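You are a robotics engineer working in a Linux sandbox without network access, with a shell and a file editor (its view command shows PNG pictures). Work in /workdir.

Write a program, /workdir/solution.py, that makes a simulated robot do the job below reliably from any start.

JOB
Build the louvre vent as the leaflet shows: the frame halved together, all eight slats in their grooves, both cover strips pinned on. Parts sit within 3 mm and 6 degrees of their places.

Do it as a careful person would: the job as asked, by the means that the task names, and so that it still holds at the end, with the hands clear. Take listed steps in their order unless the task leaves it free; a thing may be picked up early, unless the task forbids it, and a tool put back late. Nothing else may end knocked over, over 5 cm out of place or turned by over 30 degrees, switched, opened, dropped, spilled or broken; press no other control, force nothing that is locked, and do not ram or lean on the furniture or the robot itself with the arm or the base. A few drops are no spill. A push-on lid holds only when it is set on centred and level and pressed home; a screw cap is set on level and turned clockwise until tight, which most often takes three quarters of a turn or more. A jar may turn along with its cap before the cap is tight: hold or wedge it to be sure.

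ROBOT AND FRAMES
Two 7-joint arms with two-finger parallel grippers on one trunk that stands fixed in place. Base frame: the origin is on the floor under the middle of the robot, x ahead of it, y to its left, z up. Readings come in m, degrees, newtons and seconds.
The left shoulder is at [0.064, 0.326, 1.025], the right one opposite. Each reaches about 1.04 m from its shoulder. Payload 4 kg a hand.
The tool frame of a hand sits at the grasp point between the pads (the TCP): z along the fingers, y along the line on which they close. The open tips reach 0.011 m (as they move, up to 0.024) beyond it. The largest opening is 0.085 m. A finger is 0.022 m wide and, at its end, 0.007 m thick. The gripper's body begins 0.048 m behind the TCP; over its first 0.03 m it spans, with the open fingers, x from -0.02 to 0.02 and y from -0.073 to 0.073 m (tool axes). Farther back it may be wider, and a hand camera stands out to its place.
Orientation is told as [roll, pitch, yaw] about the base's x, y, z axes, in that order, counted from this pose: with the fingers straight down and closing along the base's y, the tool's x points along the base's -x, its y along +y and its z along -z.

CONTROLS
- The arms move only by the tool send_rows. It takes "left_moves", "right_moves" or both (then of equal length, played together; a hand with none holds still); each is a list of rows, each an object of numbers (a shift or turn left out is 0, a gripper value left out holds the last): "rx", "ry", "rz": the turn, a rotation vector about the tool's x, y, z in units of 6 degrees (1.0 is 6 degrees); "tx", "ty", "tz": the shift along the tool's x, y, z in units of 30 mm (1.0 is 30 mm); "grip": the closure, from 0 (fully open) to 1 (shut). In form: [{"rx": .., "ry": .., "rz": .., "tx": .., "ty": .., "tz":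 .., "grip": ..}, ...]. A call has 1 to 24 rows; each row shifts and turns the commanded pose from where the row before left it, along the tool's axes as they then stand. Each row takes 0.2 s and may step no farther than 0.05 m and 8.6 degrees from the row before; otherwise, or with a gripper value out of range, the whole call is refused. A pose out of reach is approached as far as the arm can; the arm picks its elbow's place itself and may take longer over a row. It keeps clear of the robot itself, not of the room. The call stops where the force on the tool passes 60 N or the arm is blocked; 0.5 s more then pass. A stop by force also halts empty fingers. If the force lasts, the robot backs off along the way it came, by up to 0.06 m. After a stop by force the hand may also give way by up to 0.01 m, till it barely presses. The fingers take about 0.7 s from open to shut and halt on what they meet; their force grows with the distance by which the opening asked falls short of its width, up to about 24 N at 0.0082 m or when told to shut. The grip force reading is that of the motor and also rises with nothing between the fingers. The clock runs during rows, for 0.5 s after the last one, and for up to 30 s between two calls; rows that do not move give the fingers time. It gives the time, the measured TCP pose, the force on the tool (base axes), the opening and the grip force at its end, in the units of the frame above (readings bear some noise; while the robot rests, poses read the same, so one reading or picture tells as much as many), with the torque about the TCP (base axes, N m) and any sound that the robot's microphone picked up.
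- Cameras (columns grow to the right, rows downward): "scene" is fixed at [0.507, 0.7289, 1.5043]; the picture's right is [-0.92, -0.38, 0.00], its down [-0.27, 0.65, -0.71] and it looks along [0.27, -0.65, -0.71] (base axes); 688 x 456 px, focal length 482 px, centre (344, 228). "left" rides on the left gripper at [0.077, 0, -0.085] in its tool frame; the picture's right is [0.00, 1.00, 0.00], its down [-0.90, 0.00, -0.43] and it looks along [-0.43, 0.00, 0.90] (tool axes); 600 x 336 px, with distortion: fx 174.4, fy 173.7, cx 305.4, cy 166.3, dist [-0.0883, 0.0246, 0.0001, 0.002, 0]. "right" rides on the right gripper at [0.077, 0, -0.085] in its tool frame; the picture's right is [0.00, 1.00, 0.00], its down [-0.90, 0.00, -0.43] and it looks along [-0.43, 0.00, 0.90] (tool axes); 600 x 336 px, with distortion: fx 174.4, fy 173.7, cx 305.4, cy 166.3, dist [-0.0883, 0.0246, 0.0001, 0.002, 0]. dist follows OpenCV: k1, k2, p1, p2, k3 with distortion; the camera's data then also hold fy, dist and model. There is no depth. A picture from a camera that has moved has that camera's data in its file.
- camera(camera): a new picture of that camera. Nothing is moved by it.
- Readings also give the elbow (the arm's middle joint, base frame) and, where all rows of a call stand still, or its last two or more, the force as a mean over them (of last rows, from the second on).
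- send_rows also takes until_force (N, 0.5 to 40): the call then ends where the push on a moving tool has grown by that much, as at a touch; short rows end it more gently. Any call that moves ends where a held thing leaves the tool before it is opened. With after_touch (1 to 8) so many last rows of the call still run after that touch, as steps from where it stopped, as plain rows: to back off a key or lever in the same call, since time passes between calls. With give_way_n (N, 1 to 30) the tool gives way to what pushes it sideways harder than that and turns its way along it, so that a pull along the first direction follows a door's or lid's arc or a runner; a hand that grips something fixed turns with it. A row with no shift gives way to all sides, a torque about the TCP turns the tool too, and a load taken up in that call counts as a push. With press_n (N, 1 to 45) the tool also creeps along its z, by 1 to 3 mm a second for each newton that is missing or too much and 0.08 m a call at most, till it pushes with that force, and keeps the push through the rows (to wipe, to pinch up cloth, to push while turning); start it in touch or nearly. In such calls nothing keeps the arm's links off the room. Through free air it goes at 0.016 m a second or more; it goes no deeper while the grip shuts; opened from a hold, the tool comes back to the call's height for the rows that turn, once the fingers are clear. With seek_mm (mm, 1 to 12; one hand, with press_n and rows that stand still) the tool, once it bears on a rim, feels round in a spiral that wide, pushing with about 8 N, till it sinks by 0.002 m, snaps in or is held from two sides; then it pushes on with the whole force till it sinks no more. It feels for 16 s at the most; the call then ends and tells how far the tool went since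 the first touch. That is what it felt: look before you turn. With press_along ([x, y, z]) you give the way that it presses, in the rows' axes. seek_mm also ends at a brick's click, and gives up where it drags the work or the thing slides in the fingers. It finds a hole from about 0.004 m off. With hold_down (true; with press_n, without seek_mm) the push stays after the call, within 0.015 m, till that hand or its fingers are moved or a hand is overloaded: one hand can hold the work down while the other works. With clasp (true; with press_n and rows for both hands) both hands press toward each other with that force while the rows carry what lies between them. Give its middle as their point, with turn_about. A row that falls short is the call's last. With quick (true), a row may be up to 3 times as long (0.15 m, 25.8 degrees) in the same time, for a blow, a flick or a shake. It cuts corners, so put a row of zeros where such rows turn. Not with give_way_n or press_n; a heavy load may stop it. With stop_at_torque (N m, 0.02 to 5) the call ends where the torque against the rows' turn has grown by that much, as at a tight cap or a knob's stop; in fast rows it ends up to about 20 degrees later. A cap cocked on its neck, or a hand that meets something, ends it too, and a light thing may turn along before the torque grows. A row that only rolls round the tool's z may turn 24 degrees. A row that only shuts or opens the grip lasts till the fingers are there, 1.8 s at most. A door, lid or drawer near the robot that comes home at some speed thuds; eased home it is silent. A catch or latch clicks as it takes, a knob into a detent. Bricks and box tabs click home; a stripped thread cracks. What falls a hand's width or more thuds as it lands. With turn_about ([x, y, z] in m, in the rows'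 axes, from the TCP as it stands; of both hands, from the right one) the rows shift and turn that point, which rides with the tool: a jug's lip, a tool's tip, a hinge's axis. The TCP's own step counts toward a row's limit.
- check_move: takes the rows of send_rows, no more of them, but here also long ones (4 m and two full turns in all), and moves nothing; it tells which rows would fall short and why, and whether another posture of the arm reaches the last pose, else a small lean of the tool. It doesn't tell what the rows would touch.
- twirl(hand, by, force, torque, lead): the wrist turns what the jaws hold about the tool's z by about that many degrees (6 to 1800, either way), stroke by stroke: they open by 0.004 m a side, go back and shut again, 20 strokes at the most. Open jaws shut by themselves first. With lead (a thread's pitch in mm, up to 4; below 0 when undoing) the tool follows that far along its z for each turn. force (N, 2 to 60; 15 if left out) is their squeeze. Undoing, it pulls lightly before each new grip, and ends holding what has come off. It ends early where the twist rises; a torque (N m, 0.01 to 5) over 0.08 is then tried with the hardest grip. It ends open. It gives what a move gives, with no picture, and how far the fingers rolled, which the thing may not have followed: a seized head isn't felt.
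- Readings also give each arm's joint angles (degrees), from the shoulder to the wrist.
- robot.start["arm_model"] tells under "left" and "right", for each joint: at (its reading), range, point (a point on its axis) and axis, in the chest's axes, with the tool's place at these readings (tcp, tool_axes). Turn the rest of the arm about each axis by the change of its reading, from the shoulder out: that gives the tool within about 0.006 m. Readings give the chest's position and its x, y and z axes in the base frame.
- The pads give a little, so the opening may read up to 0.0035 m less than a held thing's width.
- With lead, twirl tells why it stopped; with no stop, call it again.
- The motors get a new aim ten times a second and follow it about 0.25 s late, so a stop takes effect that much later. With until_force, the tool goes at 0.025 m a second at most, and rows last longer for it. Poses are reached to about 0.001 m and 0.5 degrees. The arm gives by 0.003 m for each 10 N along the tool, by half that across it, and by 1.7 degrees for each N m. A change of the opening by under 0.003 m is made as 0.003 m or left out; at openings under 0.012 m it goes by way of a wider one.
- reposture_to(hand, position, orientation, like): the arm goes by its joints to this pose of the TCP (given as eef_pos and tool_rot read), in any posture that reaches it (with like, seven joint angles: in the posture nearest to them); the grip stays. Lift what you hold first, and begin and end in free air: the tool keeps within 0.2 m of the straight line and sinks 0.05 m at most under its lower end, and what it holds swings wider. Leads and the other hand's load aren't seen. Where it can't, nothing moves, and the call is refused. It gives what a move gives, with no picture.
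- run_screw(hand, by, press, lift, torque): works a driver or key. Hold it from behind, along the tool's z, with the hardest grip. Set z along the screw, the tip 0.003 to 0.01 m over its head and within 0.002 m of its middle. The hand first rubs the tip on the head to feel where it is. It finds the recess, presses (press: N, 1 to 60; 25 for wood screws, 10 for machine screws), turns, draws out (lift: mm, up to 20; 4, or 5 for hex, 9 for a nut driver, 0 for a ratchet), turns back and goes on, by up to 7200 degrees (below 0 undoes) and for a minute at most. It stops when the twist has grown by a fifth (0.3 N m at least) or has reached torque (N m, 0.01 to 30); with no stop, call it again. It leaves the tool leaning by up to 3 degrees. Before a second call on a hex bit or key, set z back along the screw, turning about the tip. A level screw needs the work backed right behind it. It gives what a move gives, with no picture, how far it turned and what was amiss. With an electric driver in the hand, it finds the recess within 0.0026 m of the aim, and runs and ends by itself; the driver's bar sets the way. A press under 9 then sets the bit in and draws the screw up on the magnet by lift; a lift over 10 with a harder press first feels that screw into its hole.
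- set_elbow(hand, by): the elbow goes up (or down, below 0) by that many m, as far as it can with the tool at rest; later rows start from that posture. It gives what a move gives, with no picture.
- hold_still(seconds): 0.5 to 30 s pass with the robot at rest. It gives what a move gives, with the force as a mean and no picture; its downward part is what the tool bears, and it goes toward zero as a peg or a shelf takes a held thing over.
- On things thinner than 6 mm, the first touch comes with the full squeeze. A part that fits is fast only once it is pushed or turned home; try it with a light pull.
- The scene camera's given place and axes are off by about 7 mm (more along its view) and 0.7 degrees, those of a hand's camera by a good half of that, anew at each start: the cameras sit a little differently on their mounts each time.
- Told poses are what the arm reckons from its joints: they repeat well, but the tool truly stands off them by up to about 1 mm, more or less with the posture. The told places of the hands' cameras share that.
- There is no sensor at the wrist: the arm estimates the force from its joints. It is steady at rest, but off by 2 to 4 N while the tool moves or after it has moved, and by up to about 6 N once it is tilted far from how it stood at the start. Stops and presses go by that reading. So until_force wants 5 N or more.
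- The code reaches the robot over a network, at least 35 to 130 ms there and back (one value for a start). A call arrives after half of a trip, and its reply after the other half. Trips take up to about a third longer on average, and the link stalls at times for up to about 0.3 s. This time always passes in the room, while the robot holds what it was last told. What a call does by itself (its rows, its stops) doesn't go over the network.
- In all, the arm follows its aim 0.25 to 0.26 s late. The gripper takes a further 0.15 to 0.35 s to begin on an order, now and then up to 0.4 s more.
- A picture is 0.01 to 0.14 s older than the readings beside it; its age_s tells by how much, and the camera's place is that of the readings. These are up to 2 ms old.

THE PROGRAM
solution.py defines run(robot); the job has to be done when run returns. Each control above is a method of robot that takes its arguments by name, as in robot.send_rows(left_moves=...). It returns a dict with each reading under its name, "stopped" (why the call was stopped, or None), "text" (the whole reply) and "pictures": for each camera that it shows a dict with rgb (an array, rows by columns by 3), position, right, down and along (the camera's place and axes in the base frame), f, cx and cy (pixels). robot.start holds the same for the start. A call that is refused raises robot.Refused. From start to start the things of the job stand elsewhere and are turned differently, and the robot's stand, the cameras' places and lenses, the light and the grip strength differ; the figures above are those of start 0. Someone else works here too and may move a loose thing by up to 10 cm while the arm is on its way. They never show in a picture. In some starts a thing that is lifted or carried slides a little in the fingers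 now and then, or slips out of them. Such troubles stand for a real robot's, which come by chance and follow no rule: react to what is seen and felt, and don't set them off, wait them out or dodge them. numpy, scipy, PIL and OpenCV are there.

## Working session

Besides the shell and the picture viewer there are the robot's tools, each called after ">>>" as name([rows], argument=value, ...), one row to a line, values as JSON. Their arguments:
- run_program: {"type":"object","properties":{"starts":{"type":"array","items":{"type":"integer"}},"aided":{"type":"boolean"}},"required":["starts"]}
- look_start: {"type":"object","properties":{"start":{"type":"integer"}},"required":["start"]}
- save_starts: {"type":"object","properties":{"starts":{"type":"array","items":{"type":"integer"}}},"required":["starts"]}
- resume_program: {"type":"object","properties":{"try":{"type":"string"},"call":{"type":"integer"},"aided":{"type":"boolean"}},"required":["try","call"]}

Start 0 reads:
time_s: 0.0
left_eef_pos: [0.4743, 0.2655, 1.07]
left_tool_rot: [0.0, 0.0, 0.0]
left_contact_force: [0.0, 0.0, 0.0]
left_moment: [0.0, 0.0, 0.0]
left_width: 0.0852
left_finger_force: 0.0
left_joint angles: [139.0, -44.9, 81.6, 86.0, 44.9, 98.7, 127.8]
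left_elbow: [0.2881, 0.514, 1.3269]
right_eef_pos: [0.4446, -0.1164, 1.0858]
right_tool_rot: [0.0, 0.0, 0.0]
right_contact_force: [0.0, 0.0, 0.0]
right_moment: [0.0, 0.0, 0.0]
right_width: 0.0852
right_finger_force: 0.1
right_joint angles: [8.3, 20.4, -30.6, 77.2, 10.3, 85.2, 141.7]
right_elbow: [0.2031, -0.3149, 1.4198]
chest position: [-0.0001, 0.0001, 1.0249]
chest axes: [[1.0, -0.0004, 0.0], [0.0004, 1.0, 0.0], [0.0, 0.0, 1.0]]
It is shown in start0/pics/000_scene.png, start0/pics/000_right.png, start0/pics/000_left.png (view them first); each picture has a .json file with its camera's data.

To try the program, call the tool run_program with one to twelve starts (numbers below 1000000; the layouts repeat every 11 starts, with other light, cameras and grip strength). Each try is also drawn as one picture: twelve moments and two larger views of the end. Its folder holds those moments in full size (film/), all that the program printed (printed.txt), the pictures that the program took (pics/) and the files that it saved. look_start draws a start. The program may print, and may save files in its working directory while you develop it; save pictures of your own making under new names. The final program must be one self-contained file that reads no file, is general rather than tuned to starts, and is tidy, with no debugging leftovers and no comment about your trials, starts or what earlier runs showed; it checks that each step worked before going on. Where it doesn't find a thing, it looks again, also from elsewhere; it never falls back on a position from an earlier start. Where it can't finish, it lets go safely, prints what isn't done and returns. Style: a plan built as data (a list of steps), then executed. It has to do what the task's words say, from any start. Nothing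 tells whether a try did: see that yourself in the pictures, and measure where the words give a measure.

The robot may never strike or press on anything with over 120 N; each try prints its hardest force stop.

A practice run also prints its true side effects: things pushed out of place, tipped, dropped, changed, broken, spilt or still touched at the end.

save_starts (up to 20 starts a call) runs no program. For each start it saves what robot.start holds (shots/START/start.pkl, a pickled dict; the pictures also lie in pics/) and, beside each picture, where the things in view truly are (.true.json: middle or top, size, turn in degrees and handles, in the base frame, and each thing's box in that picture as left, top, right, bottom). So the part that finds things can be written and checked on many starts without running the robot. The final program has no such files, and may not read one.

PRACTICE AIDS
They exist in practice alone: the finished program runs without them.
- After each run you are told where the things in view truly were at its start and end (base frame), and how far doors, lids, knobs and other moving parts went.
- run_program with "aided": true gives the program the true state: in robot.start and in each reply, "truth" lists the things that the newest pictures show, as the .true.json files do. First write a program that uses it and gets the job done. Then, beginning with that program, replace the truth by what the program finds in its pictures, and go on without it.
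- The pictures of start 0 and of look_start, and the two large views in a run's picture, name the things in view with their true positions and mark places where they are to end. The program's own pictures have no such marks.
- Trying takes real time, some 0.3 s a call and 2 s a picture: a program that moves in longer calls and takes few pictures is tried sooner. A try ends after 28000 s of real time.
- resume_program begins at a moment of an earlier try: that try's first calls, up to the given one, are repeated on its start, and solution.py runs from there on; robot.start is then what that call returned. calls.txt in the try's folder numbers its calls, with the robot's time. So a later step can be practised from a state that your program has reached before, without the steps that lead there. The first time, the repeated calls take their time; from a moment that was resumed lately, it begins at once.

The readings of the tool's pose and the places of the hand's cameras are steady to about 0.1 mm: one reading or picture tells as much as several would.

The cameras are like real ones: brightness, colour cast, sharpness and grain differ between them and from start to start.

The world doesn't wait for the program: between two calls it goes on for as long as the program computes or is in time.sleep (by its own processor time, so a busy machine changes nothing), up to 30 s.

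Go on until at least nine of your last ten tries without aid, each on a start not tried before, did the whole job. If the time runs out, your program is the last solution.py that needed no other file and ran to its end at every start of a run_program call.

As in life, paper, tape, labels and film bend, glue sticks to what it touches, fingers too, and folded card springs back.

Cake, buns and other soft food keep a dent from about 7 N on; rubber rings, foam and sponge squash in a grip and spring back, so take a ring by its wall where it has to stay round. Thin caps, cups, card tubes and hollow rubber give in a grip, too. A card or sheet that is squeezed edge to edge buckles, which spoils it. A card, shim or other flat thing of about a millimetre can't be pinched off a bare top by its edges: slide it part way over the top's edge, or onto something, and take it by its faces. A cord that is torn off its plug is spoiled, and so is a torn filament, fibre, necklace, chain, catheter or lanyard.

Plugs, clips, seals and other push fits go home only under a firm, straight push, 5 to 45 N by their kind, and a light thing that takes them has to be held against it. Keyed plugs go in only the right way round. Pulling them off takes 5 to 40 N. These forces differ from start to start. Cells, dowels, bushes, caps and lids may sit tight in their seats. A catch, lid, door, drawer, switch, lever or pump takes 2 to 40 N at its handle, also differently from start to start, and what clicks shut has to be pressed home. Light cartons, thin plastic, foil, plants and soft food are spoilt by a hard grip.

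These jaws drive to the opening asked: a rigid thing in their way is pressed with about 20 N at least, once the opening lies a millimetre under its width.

```bash
cd /workdir; ls -laR . | head -50; nproc; free -g; python3 -V
```

```text
.:
total 16
drwxr-xr-x  4 agent agent 4096 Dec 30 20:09 .
drwxr-xr-x 22 root  root  4096 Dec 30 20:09 ..
drwxr-xr-x  2 agent agent 4096 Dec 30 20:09 pics
drwxr-xr-x  3 agent agent 4096 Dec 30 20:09 start0

./pics:
total 8
drwxr-xr-x 2 agent agent 4096 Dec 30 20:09 .
drwxr-xr-x 4 agent agent 4096 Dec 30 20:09 ..

./start0:
total 12
drwxr-xr-x 3 agent agent 4096 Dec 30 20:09 .
drwxr-xr-x 4 agent agent 4096 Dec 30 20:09 ..
drwxr-xr-x 2 agent agent 4096 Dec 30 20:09 pics

./start0/pics:
total 1120
drwxr-xr-x 2 agent agent   4096 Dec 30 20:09 .
drwxr-xr-x 3 agent agent   4096 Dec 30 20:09 ..
-rw-r--r-- 1 agent agent    265 Jan  1  1970 000_left.json
-rw-r--r-- 1 agent agent 334816 Jan  1  1970 000_left.png
-rw-r--r-- 1 agent agent    275 Jan  1  1970 000_right.json
-rw-r--r-- 1 agent agent 268243 Jan  1  1970 000_right.png
-rw-r--r-- 1 agent agent    196 Jan  1  1970 000_scene.json
-rw-r--r-- 1 agent agent 516229 Jan  1  1970 000_scene.png
2
               total        used        free      shared  buff/cache   available
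Mem:               3           0           3           0           0           3
Swap:              0           0           0
Python 3.13.15
```

View /workdir/start0/pics/000_scene.png

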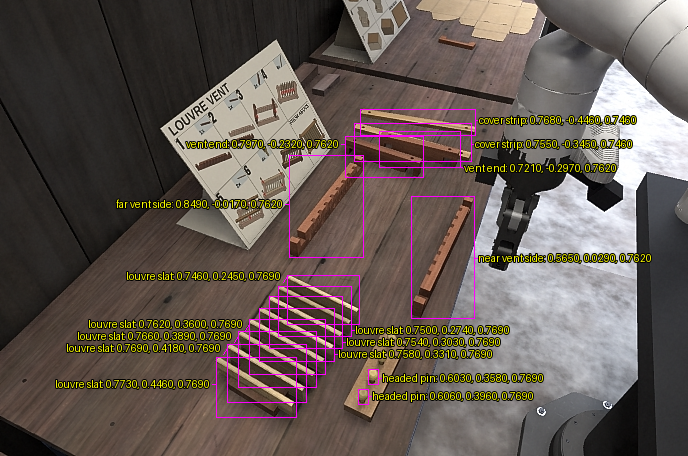

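View /workdir/start0/pics/000_right.png

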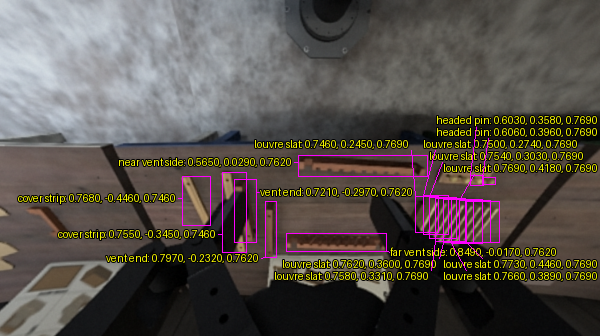

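View /workdir/start0/pics/000_left.png

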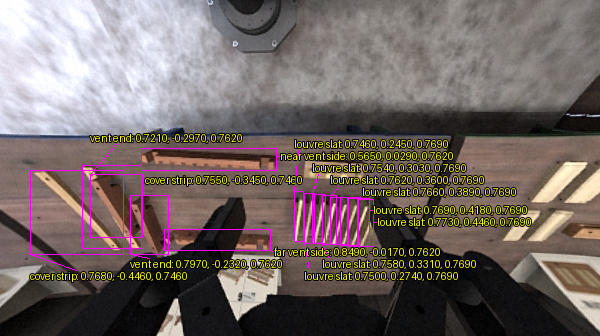

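>>> save_starts(starts=[0,1,2,3,4,5,6,7,8,9,10,11,12,13,14,15,16,17,18,19])

```text
shots/0: start.pkl, pics/000_scene.true.json, pics/000_right.true.json, pics/000_left.true.json
shots/1: start.pkl, pics/000_scene.true.json, pics/000_right.true.json, pics/000_left.true.json
shots/2: start.pkl, pics/000_scene.true.json, pics/000_right.true.json, pics/000_left.true.json
shots/3: start.pkl, pics/000_scene.true.json, pics/000_right.true.json, pics/000_left.true.json
shots/4: start.pkl, pics/000_scene.true.json, pics/000_right.true.json, pics/000_left.true.json
shots/5: start.pkl, pics/000_scene.true.json, pics/000_right.true.json, pics/000_left.true.json
shots/6: start.pkl, pics/000_scene.true.json, pics/000_right.true.json, pics/000_left.true.json
shots/7: start.pkl, pics/000_scene.true.json, pics/000_right.true.json, pics/000_left.true.json
shots/8: start.pkl, pics/000_scene.true.json, pics/000_right.true.json, pics/000_left.true.json
shots/9: start.pkl, pics/000_scene.true.json, pics/000_right.true.json, pics/000_left.true.json
shots/10: start.pkl, pics/000_scene.true.json, pics/000_right.true.json, pics/000_left.true.json
shots/11: start.pkl, pics/000_scene.true.json, pics/000_right.true.json, pics/000_left.true.json
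shots/12: start.pkl, pics/000_scene.true.json, pics/000_right.true.json, pics/000_left.true.json
shots/13: start.pkl, pics/000_scene.true.json, pics/000_right.true.json, pics/000_left.true.json
shots/14: start.pkl, pics/000_scene.true.json, pics/000_right.true.json, pics/000_left.true.json
shots/15: start.pkl, pics/000_scene.true.json, pics/000_right.true.json, pics/000_left.true.json
shots/16: start.pkl, pics/000_scene.true.json, pics/000_right.true.json, pics/000_left.true.json
shots/17: start.pkl, pics/000_scene.true.json, pics/000_right.true.json, pics/000_left.true.json
shots/18: start.pkl, pics/000_scene.true.json, pics/000_right.true.json, pics/000_left.true.json
shots/19: start.pkl, pics/000_scene.true.json, pics/000_right.true.json, pics/000_left.true.json
```

```bash
cd /workdir; cat start0/pics/*.json; ls -R shots | head -40; pip list 2>/dev/null
```

```text
{"position": [0.3979, 0.2656, 1.1551], "right": [0.001, 1.0, -0.0022], "down": [0.9028, 0.0, 0.43], "along": [0.43, -0.0024, -0.9028], "f": 174.4, "cx": 305.4, "cy": 166.3, "fy": 173.7, "dist": [-0.0883, 0.0246, 0.0001, 0.002, 0], "model": "radial", "age_s": 0.032}{"position": [0.3683, -0.1156, 1.1699], "right": [0.0015, 1.0, -0.0017], "down": [0.9028, -0.0006, 0.4301], "along": [0.4301, -0.0021, -0.9028], "f": 174.4, "cx": 305.4, "cy": 166.3, "fy": 173.7, "dist": [-0.0883, 0.0246, 0.0001, 0.002, 0], "model": "radial", "age_s": 0.024}{"position": [0.507, 0.7289, 1.5043], "right": [-0.9242, -0.3819, 0.0], "down": [-0.27, 0.6533, -0.7073], "along": [0.2701, -0.6537, -0.7069], "f": 482.3, "cx": 344.0, "cy": 228.0, "age_s": 0.065}shots:
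0
1
10
11
12
13
14
15
16
17
18
19
2
3
4
5
6
7
8
9

shots/0:
pics
start.pkl

shots/0/pics:
000_left.json
000_left.png
000_left.true.json
000_right.json
000_right.png
000_right.true.json
000_scene.json
000_scene.png
000_scene.true.json

shots/1:
pics
start.pkl
```

```bash
cd /workdir; cat shots/0/pics/000_scene.true.json; echo; python3 -c "
import pickle
s=pickle.load(open('shots/0/start.pkl','rb'))
for k,v in s.items():
    if k=='pictures':
        for c,p in v.items(): print(c,{a:(b if a!='rgb' else b.shape) for a,b in p.items()})
    else: print(k,repr(v))
import numpy,scipy,cv2,PIL
print(numpy.__version__,scipy.__version__,cv2.__version__,PIL.__version__)
"; which gcc g++ cc; python3 -c "import matplotlib"
```

```text
{"time_s": 0.0, "things": [{"name": "far vent side", "centre": [0.849, -0.017, 0.762], "size": [0.328, 0.02, 0.044], "yaw": -93.0, "tilt": 0, "foot_top_z": [0.74, 0.784], "box": [289, 155, 363, 257]}, {"name": "near vent side", "centre": [0.565, 0.029, 0.762], "size": [0.328, 0.02, 0.044], "yaw": -94.0, "tilt": 0, "foot_top_z": [0.74, 0.784], "box": [411, 196, 474, 318]}, {"name": "vent end", "centre": [0.797, -0.232, 0.762], "size": [0.02, 0.208, 0.044], "yaw": -95.0, "tilt": 0, "foot_top_z": [0.74, 0.784], "box": [345, 136, 423, 177]}, {"name": "cover strip", "centre": [0.755, -0.345, 0.746], "size": [0.328, 0.026, 0.012], "yaw": -2.0, "tilt": 0, "foot_top_z": [0.74, 0.752], "box": [354, 123, 471, 161]}, {"name": "vent end", "centre": [0.721, -0.297, 0.762], "size": [0.02, 0.208, 0.044], "yaw": -90.0, "tilt": 0, "foot_top_z": [0.74, 0.784], "box": [379, 131, 460, 167]}, {"name": "cover strip", "centre": [0.768, -0.446, 0.746], "size": [0.328, 0.026, 0.012], "yaw": 6.0, "tilt": 0, "foot_top_z": [0.74, 0.752], "box": [360, 109, 475, 135]}, {"name": "louvre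 slat", "centre": [0.773, 0.446, 0.769], "size": [0.008, 0.152, 0.042], "yaw": -98.0, "tilt": 0, "foot_top_z": [0.748, 0.79], "box": [216, 357, 296, 417]}, {"name": "louvre slat", "centre": [0.769, 0.418, 0.769], "size": [0.008, 0.152, 0.042], "yaw": -98.0, "tilt": 0, "foot_top_z": [0.748, 0.79], "box": [227, 344, 306, 402]}, {"name": "louvre slat", "centre": [0.766, 0.389, 0.769], "size": [0.008, 0.152, 0.042], "yaw": -98.0, "tilt": 0, "foot_top_z": [0.748, 0.79], "box": [238, 331, 316, 387]}, {"name": "louvre slat", "centre": [0.762, 0.36, 0.769], "size": [0.008, 0.152, 0.042], "yaw": -98.0, "tilt": 0, "foot_top_z": [0.748, 0.79], "box": [249, 319, 325, 374]}, {"name": "louvre slat", "centre": [0.758, 0.331, 0.769], "size": [0.008, 0.152, 0.042], "yaw": -98.0, "tilt": 0, "foot_top_z": [0.748, 0.79], "box": [259, 308, 334, 361]}, {"name": "louvre slat", "centre": [0.754, 0.303, 0.769], "size": [0.008, 0.152, 0.042], "yaw": -98.0, "tilt": 0, "foot_top_z": [0.748, 0.79], "box": [269, 296, 342, 348]}, {"name": "louvre slat", "centre": [0.75, 0.274, 0.769], "size": [0.008, 0.152, 0.042], "yaw": -98.0, "tilt": 0, "foot_top_z": [0.748, 0.79], "box": [278, 286, 351, 336]}, {"name": "louvre slat", "centre": [0.746, 0.245, 0.769], "size": [0.008, 0.152, 0.042], "yaw": -98.0, "tilt": 0, "foot_top_z": [0.748, 0.79], "box": [287, 275, 359, 324]}, {"name": "headed pin", "centre": [0.606, 0.396, 0.769], "size": [0.016, 0.016, 0.038], "yaw": -94.0, "tilt": 0, "foot_top_z": [0.75, 0.788], "box": [358, 389, 368, 404]}, {"name": "headed pin", "centre": [0.603, 0.358, 0.769], "size": [0.016, 0.016, 0.038], "yaw": -94.0, "tilt": 0, "foot_top_z": [0.75, 0.788], "box": [368, 369, 378, 384]}]}
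stopped None
text 'time_s: 0.0\nleft_eef_pos: [0.4743, 0.2655, 1.07]\nleft_tool_rot: [0.0, 0.0, 0.0]\nleft_contact_force: [0.0, 0.0, 0.0]\nleft_moment: [0.0, 0.0, 0.0]\nleft_width: 0.0852\nleft_finger_force: 0.0\nleft_joint angles: [139.0, -44.9, 81.6, 86.0, 44.9, 98.7, 127.8]\nleft_elbow: [0.2881, 0.514, 1.3269]\nright_eef_pos: [0.4446, -0.1164, 1.0858]\nright_tool_rot: [0.0, 0.0, 0.0]\nright_contact_force: [0.0, 0.0, 0.0]\nright_moment: [0.0, 0.0, 0.0]\nright_width: 0.0852\nright_finger_force: 0.1\nright_joint angles: [8.3, 20.4, -30.6, 77.2, 10.3, 85.2, 141.7]\nright_elbow: [0.2031, -0.3149, 1.4198]\nchest position: [-0.0001, 0.0001, 1.0249]\nchest axes: [[1.0, -0.0004, 0.0], [0.0004, 1.0, 0.0], [0.0, 0.0, 1.0]]'
time_s 0.0
left_eef_pos [0.4743, 0.2655, 1.07]
left_tool_rot [0.0, 0.0, 0.0]
left_contact_force [0.0, 0.0, 0.0]
left_moment [0.0, 0.0, 0.0]
left_width 0.0852
left_finger_force 0.0
left_joint angles [139.0, -44.9, 81.6, 86.0, 44.9, 98.7, 127.8]
left_elbow [0.2881, 0.514, 1.3269]
right_eef_pos [0.4446, -0.1164, 1.0858]
right_tool_rot [0.0, 0.0, 0.0]
right_contact_force [0.0, 0.0, 0.0]
right_moment [0.0, 0.0, 0.0]
right_width 0.0852
right_finger_force 0.1
right_joint angles [8.3, 20.4, -30.6, 77.2, 10.3, 85.2, 141.7]
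right_elbow [0.2031, -0.3149, 1.4198]
chest position [-0.0001, 0.0001, 1.0249]
chest axes [[1.0, -0.0004, 0.0], [0.0004, 1.0, 0.0], [0.0, 0.0, 1.0]]
scene {'position': array([0.507 , 0.7289, 1.5043]), 'right': array([-0.9242, -0.3819,  0.    ]), 'down': array([-0.27  ,  0.6533, -0.7073]), 'along': array([ 0.2701, -0.6537, -0.7069]), 'f': 482.3, 'cx': 344.0, 'cy': 228.0, 'age_s': 0.065, 'rgb': (456, 688, 3)}
right {'position': array([ 0.3683, -0.1156,  1.1699]), 'right': array([ 0.0015,  1.    , -0.0017]), 'down': array([ 9.028e-01, -6.000e-04,  4.301e-01]), 'along': array([ 0.4301, -0.0021, -0.9028]), 'f': 174.4, 'cx': 305.4, 'cy': 166.3, 'fy': 173.7, 'dist': array([-0.0883,  0.0246,  0.0001,  0.002 ,  0.    ]), 'model': 'radial', 'age_s': 0.024, 'rgb': (336, 600, 3)}
left {'position': array([0.3979, 0.2656, 1.1551]), 'right': array([ 0.001 ,  1.    , -0.0022]), 'down': array([0.9028, 0.    , 0.43  ]), 'along': array([ 0.43  , -0.0024, -0.9028]), 'f': 174.4, 'cx': 305.4, 'cy': 166.3, 'fy': 173.7, 'dist': array([-0.0883,  0.0246,  0.0001,  0.002 ,  0.    ]), 'model': 'radial', 'age_s': 0.032, 'rgb': (336, 600, 3)}
arm_model {'left': {'at': [138.99, -44.9, 81.58, 86.04, 44.92, 98.73, 127.81], 'range': [[-175.0, 175.0], [-126.0, 126.0], [-175.0, 175.0], [2.0, 145.0], [-175.0, 175.0], [-117.0, 117.0], [-175.0, 175.0]], 'point': [[0.06, 0.33, -0.1284], [0.0635, 0.3259, 0.0], [0.1798, 0.4186, 0.149], [0.2878, 0.5138, 0.3025], [0.4102, 0.3488, 0.3387], [0.4743, 0.266, 0.3548], [0.4741, 0.2658, 0.1873]], 'axis': [[0.0, 0.0, -1.0], [0.6562, -0.7546, 0.0], [0.5326, 0.4631, 0.7084], [0.6249, 0.3493, -0.6982], [0.6062, -0.7806, 0.1521], [0.7898, 0.6133, -0.0004], [-0.0001, -0.0006, -1.0]], 'slides': [False, False, False, False, False, False, False], 'tcp': [0.4741, 0.2658, 0.0453],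 'tool_axes': [[-1.0, -0.0004, 0.0001], [-0.0004, 1.0, -0.0006], [-0.0001, -0.0006, -1.0]]}, 'right': {'at': [8.34, 20.36, -30.64, 77.16, 10.25, 85.22, 141.74], 'range': [[-175.0, 175.0], [-126.0, 126.0], [-175.0, 175.0], [2.0, 145.0], [-175.0, 175.0], [-117.0, 117.0], [-175.0, 175.0]], 'point': [[0.06, -0.33, -0.1284], [0.0608, -0.3353, 0.0], [0.1341, -0.331, 0.1972], [0.2027, -0.3154, 0.3956], [0.362, -0.1818, 0.3793], [0.4448, -0.1163, 0.3705], [0.4447, -0.1162, 0.203]], 'axis': [[0.0, 0.0, 1.0], [-0.145, 0.9894, 0.0], [-0.3442, -0.0505, -0.9375], [-0.5976, 0.782, 0.1773], [-0.7826, -0.617, 0.0835], [-0.6191, 0.7853, 0.0], [0.0001, 0.0001, 1.0]], 'slides': [False, False, False, False, False, False, False], 'tcp': [0.4447, -0.1162, 0.061], 'tool_axes': [[-1.0, 0.0001, 0.0001], [0.0001, 1.0, -0.0001], [-0.0001, -0.0001, -1.0]]}}
2.3.5 1.16.1 4.12.0 12.3.0which: no gcc in (/usr/local/sbin:/usr/local/bin:/usr/sbin:/usr/bin:/sbin:/bin)
which: no g++ in (/usr/local/sbin:/usr/local/bin:/usr/sbin:/usr/bin:/sbin:/bin)
which: no cc in (/usr/local/sbin:/usr/local/bin:/usr/sbin:/usr/bin:/sbin:/bin)
Traceback (most recent call last):
  File "<string>", line 1, in <module>
    import matplotlib
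ModuleNotFoundError: No module named 'matplotlib'
```

View /workdir/shots/0/pics/000_scene.png

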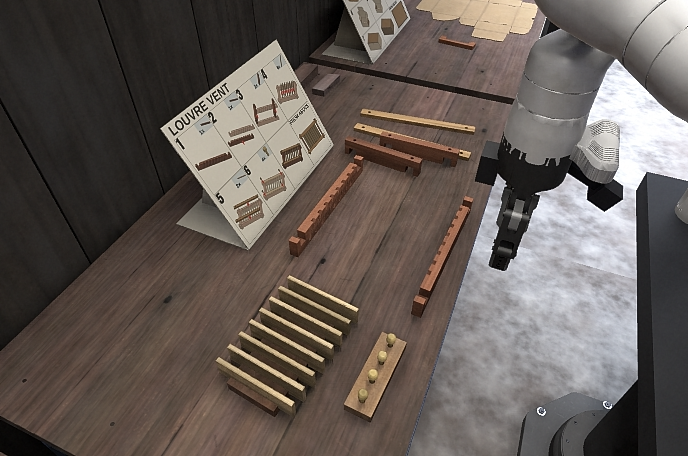

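```bash
cd /workdir; mkdir -p v; python3 -c "
import cv2,numpy as np
ims=[cv2.imread(f'shots/{i}/pics/000_scene.png') for i in range(12)]
for i,im in enumerate(ims): cv2.putText(im,str(i),(10,30),0,1,(0,255,255),2)
cv2.imwrite('v/a.png',np.vstack([np.hstack(ims[0:3]),np.hstack(ims[3:6])]))
cv2.imwrite('v/b.png',np.vstack([np.hstack(ims[6:9]),np.hstack(ims[9:12])]))
cv2.imwrite('v/c.png',cv2.resize(ims[0][30:330,150:500],None,fx=4,fy=4,interpolation=cv2.INTER_CUBIC))
"
python3 -c "
import json,pickle
for i in range(20):
    print('---',i)
    s=pickle.load(open(f'shots/{i}/start.pkl','rb'))
    print(s['left_eef_pos'],s['right_eef_pos'],s['chest position'],s['pictures']['scene']['position'])
    if i>12: continue
    seen=[]
    for c in ['scene','left','right']:
        for t in json.load(open(f'shots/{i}/pics/000_{c}.true.json'))['things']:
            k=(t['name'],tuple(t['centre']))
            if k in seen: continue
            seen.append(k)
            if t['name']=='louvre slat' and sum(a[0]=='louvre slat' for a in seen)>1: continue
            print('  ',t['name'],t['centre'],t['size'],t['yaw'])
"
```

```text
--- 0
[0.4743, 0.2655, 1.07] [0.4446, -0.1164, 1.0858] [-0.0001, 0.0001, 1.0249] [0.507  0.7289 1.5043]
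   far vent side [0.849, -0.017, 0.762] [0.328, 0.02, 0.044] -93.0
   near vent side [0.565, 0.029, 0.762] [0.328, 0.02, 0.044] -94.0
   vent end [0.797, -0.232, 0.762] [0.02, 0.208, 0.044] -95.0
   cover strip [0.755, -0.345, 0.746] [0.328, 0.026, 0.012] -2.0
   vent end [0.721, -0.297, 0.762] [0.02, 0.208, 0.044] -90.0
   cover strip [0.768, -0.446, 0.746] [0.328, 0.026, 0.012] 6.0
   louvre slat [0.773, 0.446, 0.769] [0.008, 0.152, 0.042] -98.0
   headed pin [0.606, 0.396, 0.769] [0.016, 0.016, 0.038] -94.0
   headed pin [0.603, 0.358, 0.769] [0.016, 0.016, 0.038] -94.0
--- 1
[0.4833, 0.2485, 1.0307] [0.5112, -0.1845, 1.0021] [-0.0001, -0.0, 1.0248] [0.4382 0.6755 1.546 ]
   far vent side [0.838, -0.018, 0.762] [0.328, 0.02, 0.044] -103.0
   near vent side [0.655, 0.026, 0.762] [0.328, 0.02, 0.044] -91.0
   vent end [0.692, -0.223, 0.762] [0.02, 0.208, 0.044] -90.0
   cover strip [0.755, -0.344, 0.746] [0.328, 0.026, 0.012] -3.0
   vent end [0.733, -0.277, 0.762] [0.02, 0.208, 0.044] -92.0
   cover strip [0.726, -0.429, 0.746] [0.328, 0.026, 0.012] 8.0
   louvre slat [0.736, 0.452, 0.769] [0.008, 0.152, 0.042] -91.0
   headed pin [0.581, 0.366, 0.769] [0.016, 0.016, 0.038] -78.0
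   headed pin [0.589, 0.329, 0.769] [0.016, 0.016, 0.038] -78.0
--- 2
[0.4809, 0.253, 1.0869] [0.4517, -0.087, 1.0758] [0.0002, -0.0, 1.0248] [0.0706 0.8849 1.6559]
   far vent side [0.824, -0.016, 0.762] [0.328, 0.02, 0.044] -79.0
   near vent side [0.568, 0.028, 0.762] [0.328, 0.02, 0.044] -92.0
   vent end [0.801, -0.229, 0.762] [0.02, 0.208, 0.044] -92.0
   cover strip [0.77, -0.338, 0.746] [0.328, 0.026, 0.012] -3.0
   vent end [0.687, -0.285, 0.762] [0.02, 0.208, 0.044] -93.0
   cover strip [0.694, -0.419, 0.746] [0.328, 0.026, 0.012] -1.0
   louvre slat [0.726, 0.437, 0.769] [0.008, 0.152, 0.042] -81.0
   headed pin [0.613, 0.347, 0.769] [0.016, 0.016, 0.038] -89.0
   headed pin [0.613, 0.309, 0.769] [0.016, 0.016, 0.038] -89.0
--- 3
[0.2699, 0.608, 1.0932] [0.4374, -0.1414, 1.0589] [-0.0002, 0.0001, 1.0247] [ 0.5098 -0.654   1.7381]
   far vent side [0.775, 0.002, 0.762] [0.328, 0.02, 0.044] -91.0
   near vent side [0.631, -0.016, 0.762] [0.328, 0.02, 0.044] -90.0
   vent end [0.732, -0.232, 0.762] [0.02, 0.208, 0.044] -86.0
   cover strip [0.811, -0.351, 0.746] [0.328, 0.026, 0.012] 1.0
   vent end [0.739, -0.277, 0.762] [0.02, 0.208, 0.044] -89.0
   cover strip [0.767, -0.419, 0.746] [0.328, 0.026, 0.012] 4.0
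   louvre slat [0.778, 0.46, 0.769] [0.008, 0.152, 0.042] -94.0
   headed pin [0.613, 0.386, 0.769] [0.016, 0.016, 0.038] -76.0
   headed pin [0.623, 0.349, 0.769] [0.016, 0.016, 0.038] -76.0
--- 4
[0.4779, 0.2576, 1.0565] [0.4466, -0.1095, 1.0417] [0.0002, 0.0, 1.0249] [ 0.4328 -0.5888  1.6683]
   far vent side [0.788, -0.019, 0.762] [0.328, 0.02, 0.044] -77.0
   near vent side [0.695, 0.014, 0.762] [0.328, 0.02, 0.044] -85.0
   vent end [0.679, -0.232, 0.762] [0.02, 0.208, 0.044] -93.0
   cover strip [0.85, -0.345, 0.746] [0.328, 0.026, 0.012] 3.0
   vent end [0.681, -0.276, 0.762] [0.02, 0.208, 0.044] -90.0
   cover strip [0.719, -0.443, 0.746] [0.328, 0.026, 0.012] -16.0
   louvre slat [0.769, 0.437, 0.769] [0.008, 0.152, 0.042] -93.0
   headed pin [0.575, 0.372, 0.769] [0.016, 0.016, 0.038] -92.0
   headed pin [0.574, 0.334, 0.769] [0.016, 0.016, 0.038] -92.0
--- 5
[0.285, 0.5967, 1.0778] [0.4362, -0.1448, 1.0639] [0.0, 0.0001, 1.025] [0.3516 0.6651 1.795 ]
   far vent side [0.791, -0.026, 0.762] [0.328, 0.02, 0.044] -110.0
   near vent side [0.603, -0.015, 0.762] [0.328, 0.02, 0.044] -105.0
   vent end [0.692, -0.224, 0.762] [0.02, 0.208, 0.044] -91.0
   cover strip [0.723, -0.334, 0.746] [0.328, 0.026, 0.012] 0.0
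   vent end [0.663, -0.278, 0.762] [0.02, 0.208, 0.044] -97.0
   cover strip [0.784, -0.43, 0.746] [0.328, 0.026, 0.012] -10.0
   louvre slat [0.767, 0.404, 0.769] [0.008, 0.152, 0.042] -102.0
   headed pin [0.569, 0.306, 0.769] [0.016, 0.016, 0.038] -82.0
   headed pin [0.575, 0.268, 0.769] [0.016, 0.016, 0.038] -82.0
--- 6
[0.3558, 0.7001, 1.0186] [0.4532, -0.076, 1.0623] [0.0001, 0.0, 1.0248] [ 0.4125 -0.7007  1.617 ]
   far vent side [0.86, 0.005, 0.762] [0.328, 0.02, 0.044] -93.0
   near vent side [0.701, -0.022, 0.762] [0.328, 0.02, 0.044] -97.0
   vent end [0.657, -0.23, 0.762] [0.02, 0.208, 0.044] -85.0
   cover strip [0.742, -0.352, 0.746] [0.328, 0.026, 0.012] -1.0
   vent end [0.742, -0.279, 0.762] [0.02, 0.208, 0.044] -88.0
   cover strip [0.72, -0.427, 0.746] [0.328, 0.026, 0.012] -7.0
   louvre slat [0.788, 0.415, 0.769] [0.008, 0.152, 0.042] -104.0
   headed pin [0.623, 0.38, 0.769] [0.016, 0.016, 0.038] -90.0
   headed pin [0.624, 0.342, 0.769] [0.016, 0.016, 0.038] -90.0
--- 7
[0.2786, 0.6021, 1.0981] [0.4424, -0.1234, 1.0415] [-0.0, -0.0001, 1.0248] [ 0.5005 -0.9836  1.9091]
   far vent side [0.821, -0.03, 0.762] [0.328, 0.02, 0.044] -116.0
   near vent side [0.657, 0.029, 0.762] [0.328, 0.02, 0.044] -75.0
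   vent end [0.724, -0.234, 0.762] [0.02, 0.208, 0.044] -94.0
   cover strip [0.732, -0.338, 0.746] [0.328, 0.026, 0.012] -4.0
   vent end [0.749, -0.289, 0.762] [0.02, 0.208, 0.044] -90.0
   cover strip [0.791, -0.426, 0.746] [0.328, 0.026, 0.012] -1.0
   louvre slat [0.776, 0.433, 0.769] [0.008, 0.152, 0.042] -94.0
   headed pin [0.615, 0.399, 0.769] [0.016, 0.016, 0.038] -90.0
   headed pin [0.615, 0.361, 0.769] [0.016, 0.016, 0.038] -90.0
--- 8
[0.4928, 0.2287, 1.0582] [0.5211, -0.1524, 1.0072] [0.0, -0.0001, 1.0249] [0.3575 0.963  1.6795]
   far vent side [0.794, -0.025, 0.762] [0.328, 0.02, 0.044] -104.0
   near vent side [0.626, -0.037, 0.762] [0.328, 0.02, 0.044] -108.0
   vent end [0.736, -0.229, 0.762] [0.02, 0.208, 0.044] -88.0
   cover strip [0.738, -0.343, 0.746] [0.328, 0.026, 0.012] 1.0
   vent end [0.717, -0.283, 0.762] [0.02, 0.208, 0.044] -83.0
   cover strip [0.8, -0.453, 0.746] [0.328, 0.026, 0.012] 12.0
   louvre slat [0.736, 0.422, 0.769] [0.008, 0.152, 0.042] -92.0
   headed pin [0.577, 0.283, 0.769] [0.016, 0.016, 0.038] -93.0
   headed pin [0.575, 0.246, 0.769] [0.016, 0.016, 0.038] -93.0
--- 9
[0.3634, 0.6934, 1.0112] [0.529, -0.1264, 1.0151] [-0.0001, 0.0, 1.0247] [0.6186 1.0707 1.4852]
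   far vent side [0.775, -0.027, 0.762] [0.328, 0.02, 0.044] -97.0
   near vent side [0.693, 0.014, 0.762] [0.328, 0.02, 0.044] -91.0
   vent end [0.757, -0.237, 0.762] [0.02, 0.208, 0.044] -89.0
   cover strip [0.778, -0.34, 0.746] [0.328, 0.026, 0.012] -4.0
   vent end [0.698, -0.281, 0.762] [0.02, 0.208, 0.044] -90.0
   cover strip [0.814, -0.418, 0.746] [0.328, 0.026, 0.012] 1.0
   louvre slat [0.782, 0.444, 0.769] [0.008, 0.152, 0.042] -101.0
   headed pin [0.573, 0.252, 0.769] [0.016, 0.016, 0.038] -88.0
   headed pin [0.575, 0.214, 0.769] [0.016, 0.016, 0.038] -88.0
--- 10
[0.4667, 0.2778, 1.04] [0.4424, -0.1249, 1.086] [-0.0001, 0.0, 1.0247] [0.4908 0.7088 1.4339]
   far vent side [0.828, -0.022, 0.762] [0.328, 0.02, 0.044] -96.0
   near vent side [0.637, 0.0, 0.762] [0.328, 0.02, 0.044] -98.0
   vent end [0.752, -0.223, 0.762] [0.02, 0.208, 0.044] -91.0
   cover strip [0.717, -0.347, 0.746] [0.328, 0.026, 0.012] 1.0
   vent end [0.739, -0.288, 0.762] [0.02, 0.208, 0.044] -96.0
   cover strip [0.829, -0.441, 0.746] [0.328, 0.026, 0.012] -13.0
   louvre slat [0.781, 0.398, 0.769] [0.008, 0.152, 0.042] -95.0
   headed pin [0.614, 0.376, 0.769] [0.016, 0.016, 0.038] -92.0
   headed pin [0.612, 0.338, 0.769] [0.016, 0.016, 0.038] -92.0
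--- 11
[0.3517, 0.7016, 1.0348] [0.514, -0.1775, 1.0372] [0.0001, 0.0, 1.025] [0.2304 0.7143 1.7596]
   far vent side [0.849, -0.017, 0.762] [0.328, 0.02, 0.044] -93.0
   near vent side [0.565, 0.029, 0.762] [0.328, 0.02, 0.044] -94.0
   vent end [0.797, -0.232, 0.762] [0.02, 0.208, 0.044] -95.0
   cover strip [0.755, -0.345, 0.746] [0.328, 0.026, 0.012] -2.0
   vent end [0.721, -0.297, 0.762] [0.02, 0.208, 0.044] -90.0
   cover strip [0.768, -0.446, 0.746] [0.328, 0.026, 0.012] 6.0
   louvre slat [0.773, 0.446, 0.769] [0.008, 0.152, 0.042] -98.0
   headed pin [0.606, 0.396, 0.769] [0.016, 0.016, 0.038] -94.0
   headed pin [0.603, 0.358, 0.769] [0.016, 0.016, 0.038] -94.0
--- 12
[0.4366, 0.3244, 1.0667] [0.5317, -0.1134, 1.0065] [-0.0002, 0.0, 1.0248] [0.3556 0.6923 1.4847]
   far vent side [0.838, -0.017, 0.762] [0.328, 0.02, 0.044] -103.0
   near vent side [0.655, 0.026, 0.762] [0.328, 0.02, 0.044] -91.0
   vent end [0.692, -0.223, 0.762] [0.02, 0.208, 0.044] -90.0
   cover strip [0.755, -0.343, 0.746] [0.328, 0.026, 0.012] -3.0
   vent end [0.733, -0.276, 0.762] [0.02, 0.208, 0.044] -92.0
   cover strip [0.726, -0.428, 0.746] [0.328, 0.026, 0.012] 8.0
   louvre slat [0.736, 0.452, 0.769] [0.008, 0.152, 0.042] -91.0
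   headed pin [0.581, 0.366, 0.769] [0.016, 0.016, 0.038] -78.0
   headed pin [0.589, 0.329, 0.769] [0.016, 0.016, 0.038] -78.0
--- 13
[0.4812, 0.2526, 1.0615] [0.5341, -0.0991, 1.0041] [-0.0, 0.0003, 1.0248] [0.4204 0.7542 1.4445]
--- 14
[0.5364, 0.376, 1.0132] [0.5212, -0.154, 1.023] [0.0001, -0.0001, 1.0248] [ 0.3209 -0.8509  1.8168]
--- 15
[0.4844, 0.2463, 1.0546] [0.4471, -0.1066, 1.0528] [0.0, -0.0002, 1.0248] [ 0.5112 -0.8544  1.3961]
--- 16
[0.4802, 0.2543, 1.0498] [0.503, -0.2054, 1.0184] [0.0, -0.0001, 1.0246] [0.1657 0.6472 1.8989]
--- 17
[0.4595, 0.2897, 1.0895] [0.5251, -0.1393, 0.9958] [0.0, 0.0002, 1.0247] [-0.0146  0.8857  2.1776]
--- 18
[0.5167, 0.3781, 1.0776] [0.5127, -0.1792, 1.0059] [-0.0, -0.0001, 1.0249] [ 0.2545 -0.8902  2.2788]
--- 19
[0.4481, 0.3069, 1.0746] [0.528, -0.1257, 1.0041] [-0.0, -0.0, 1.0249] [0.4165 0.5373 1.6267]
```

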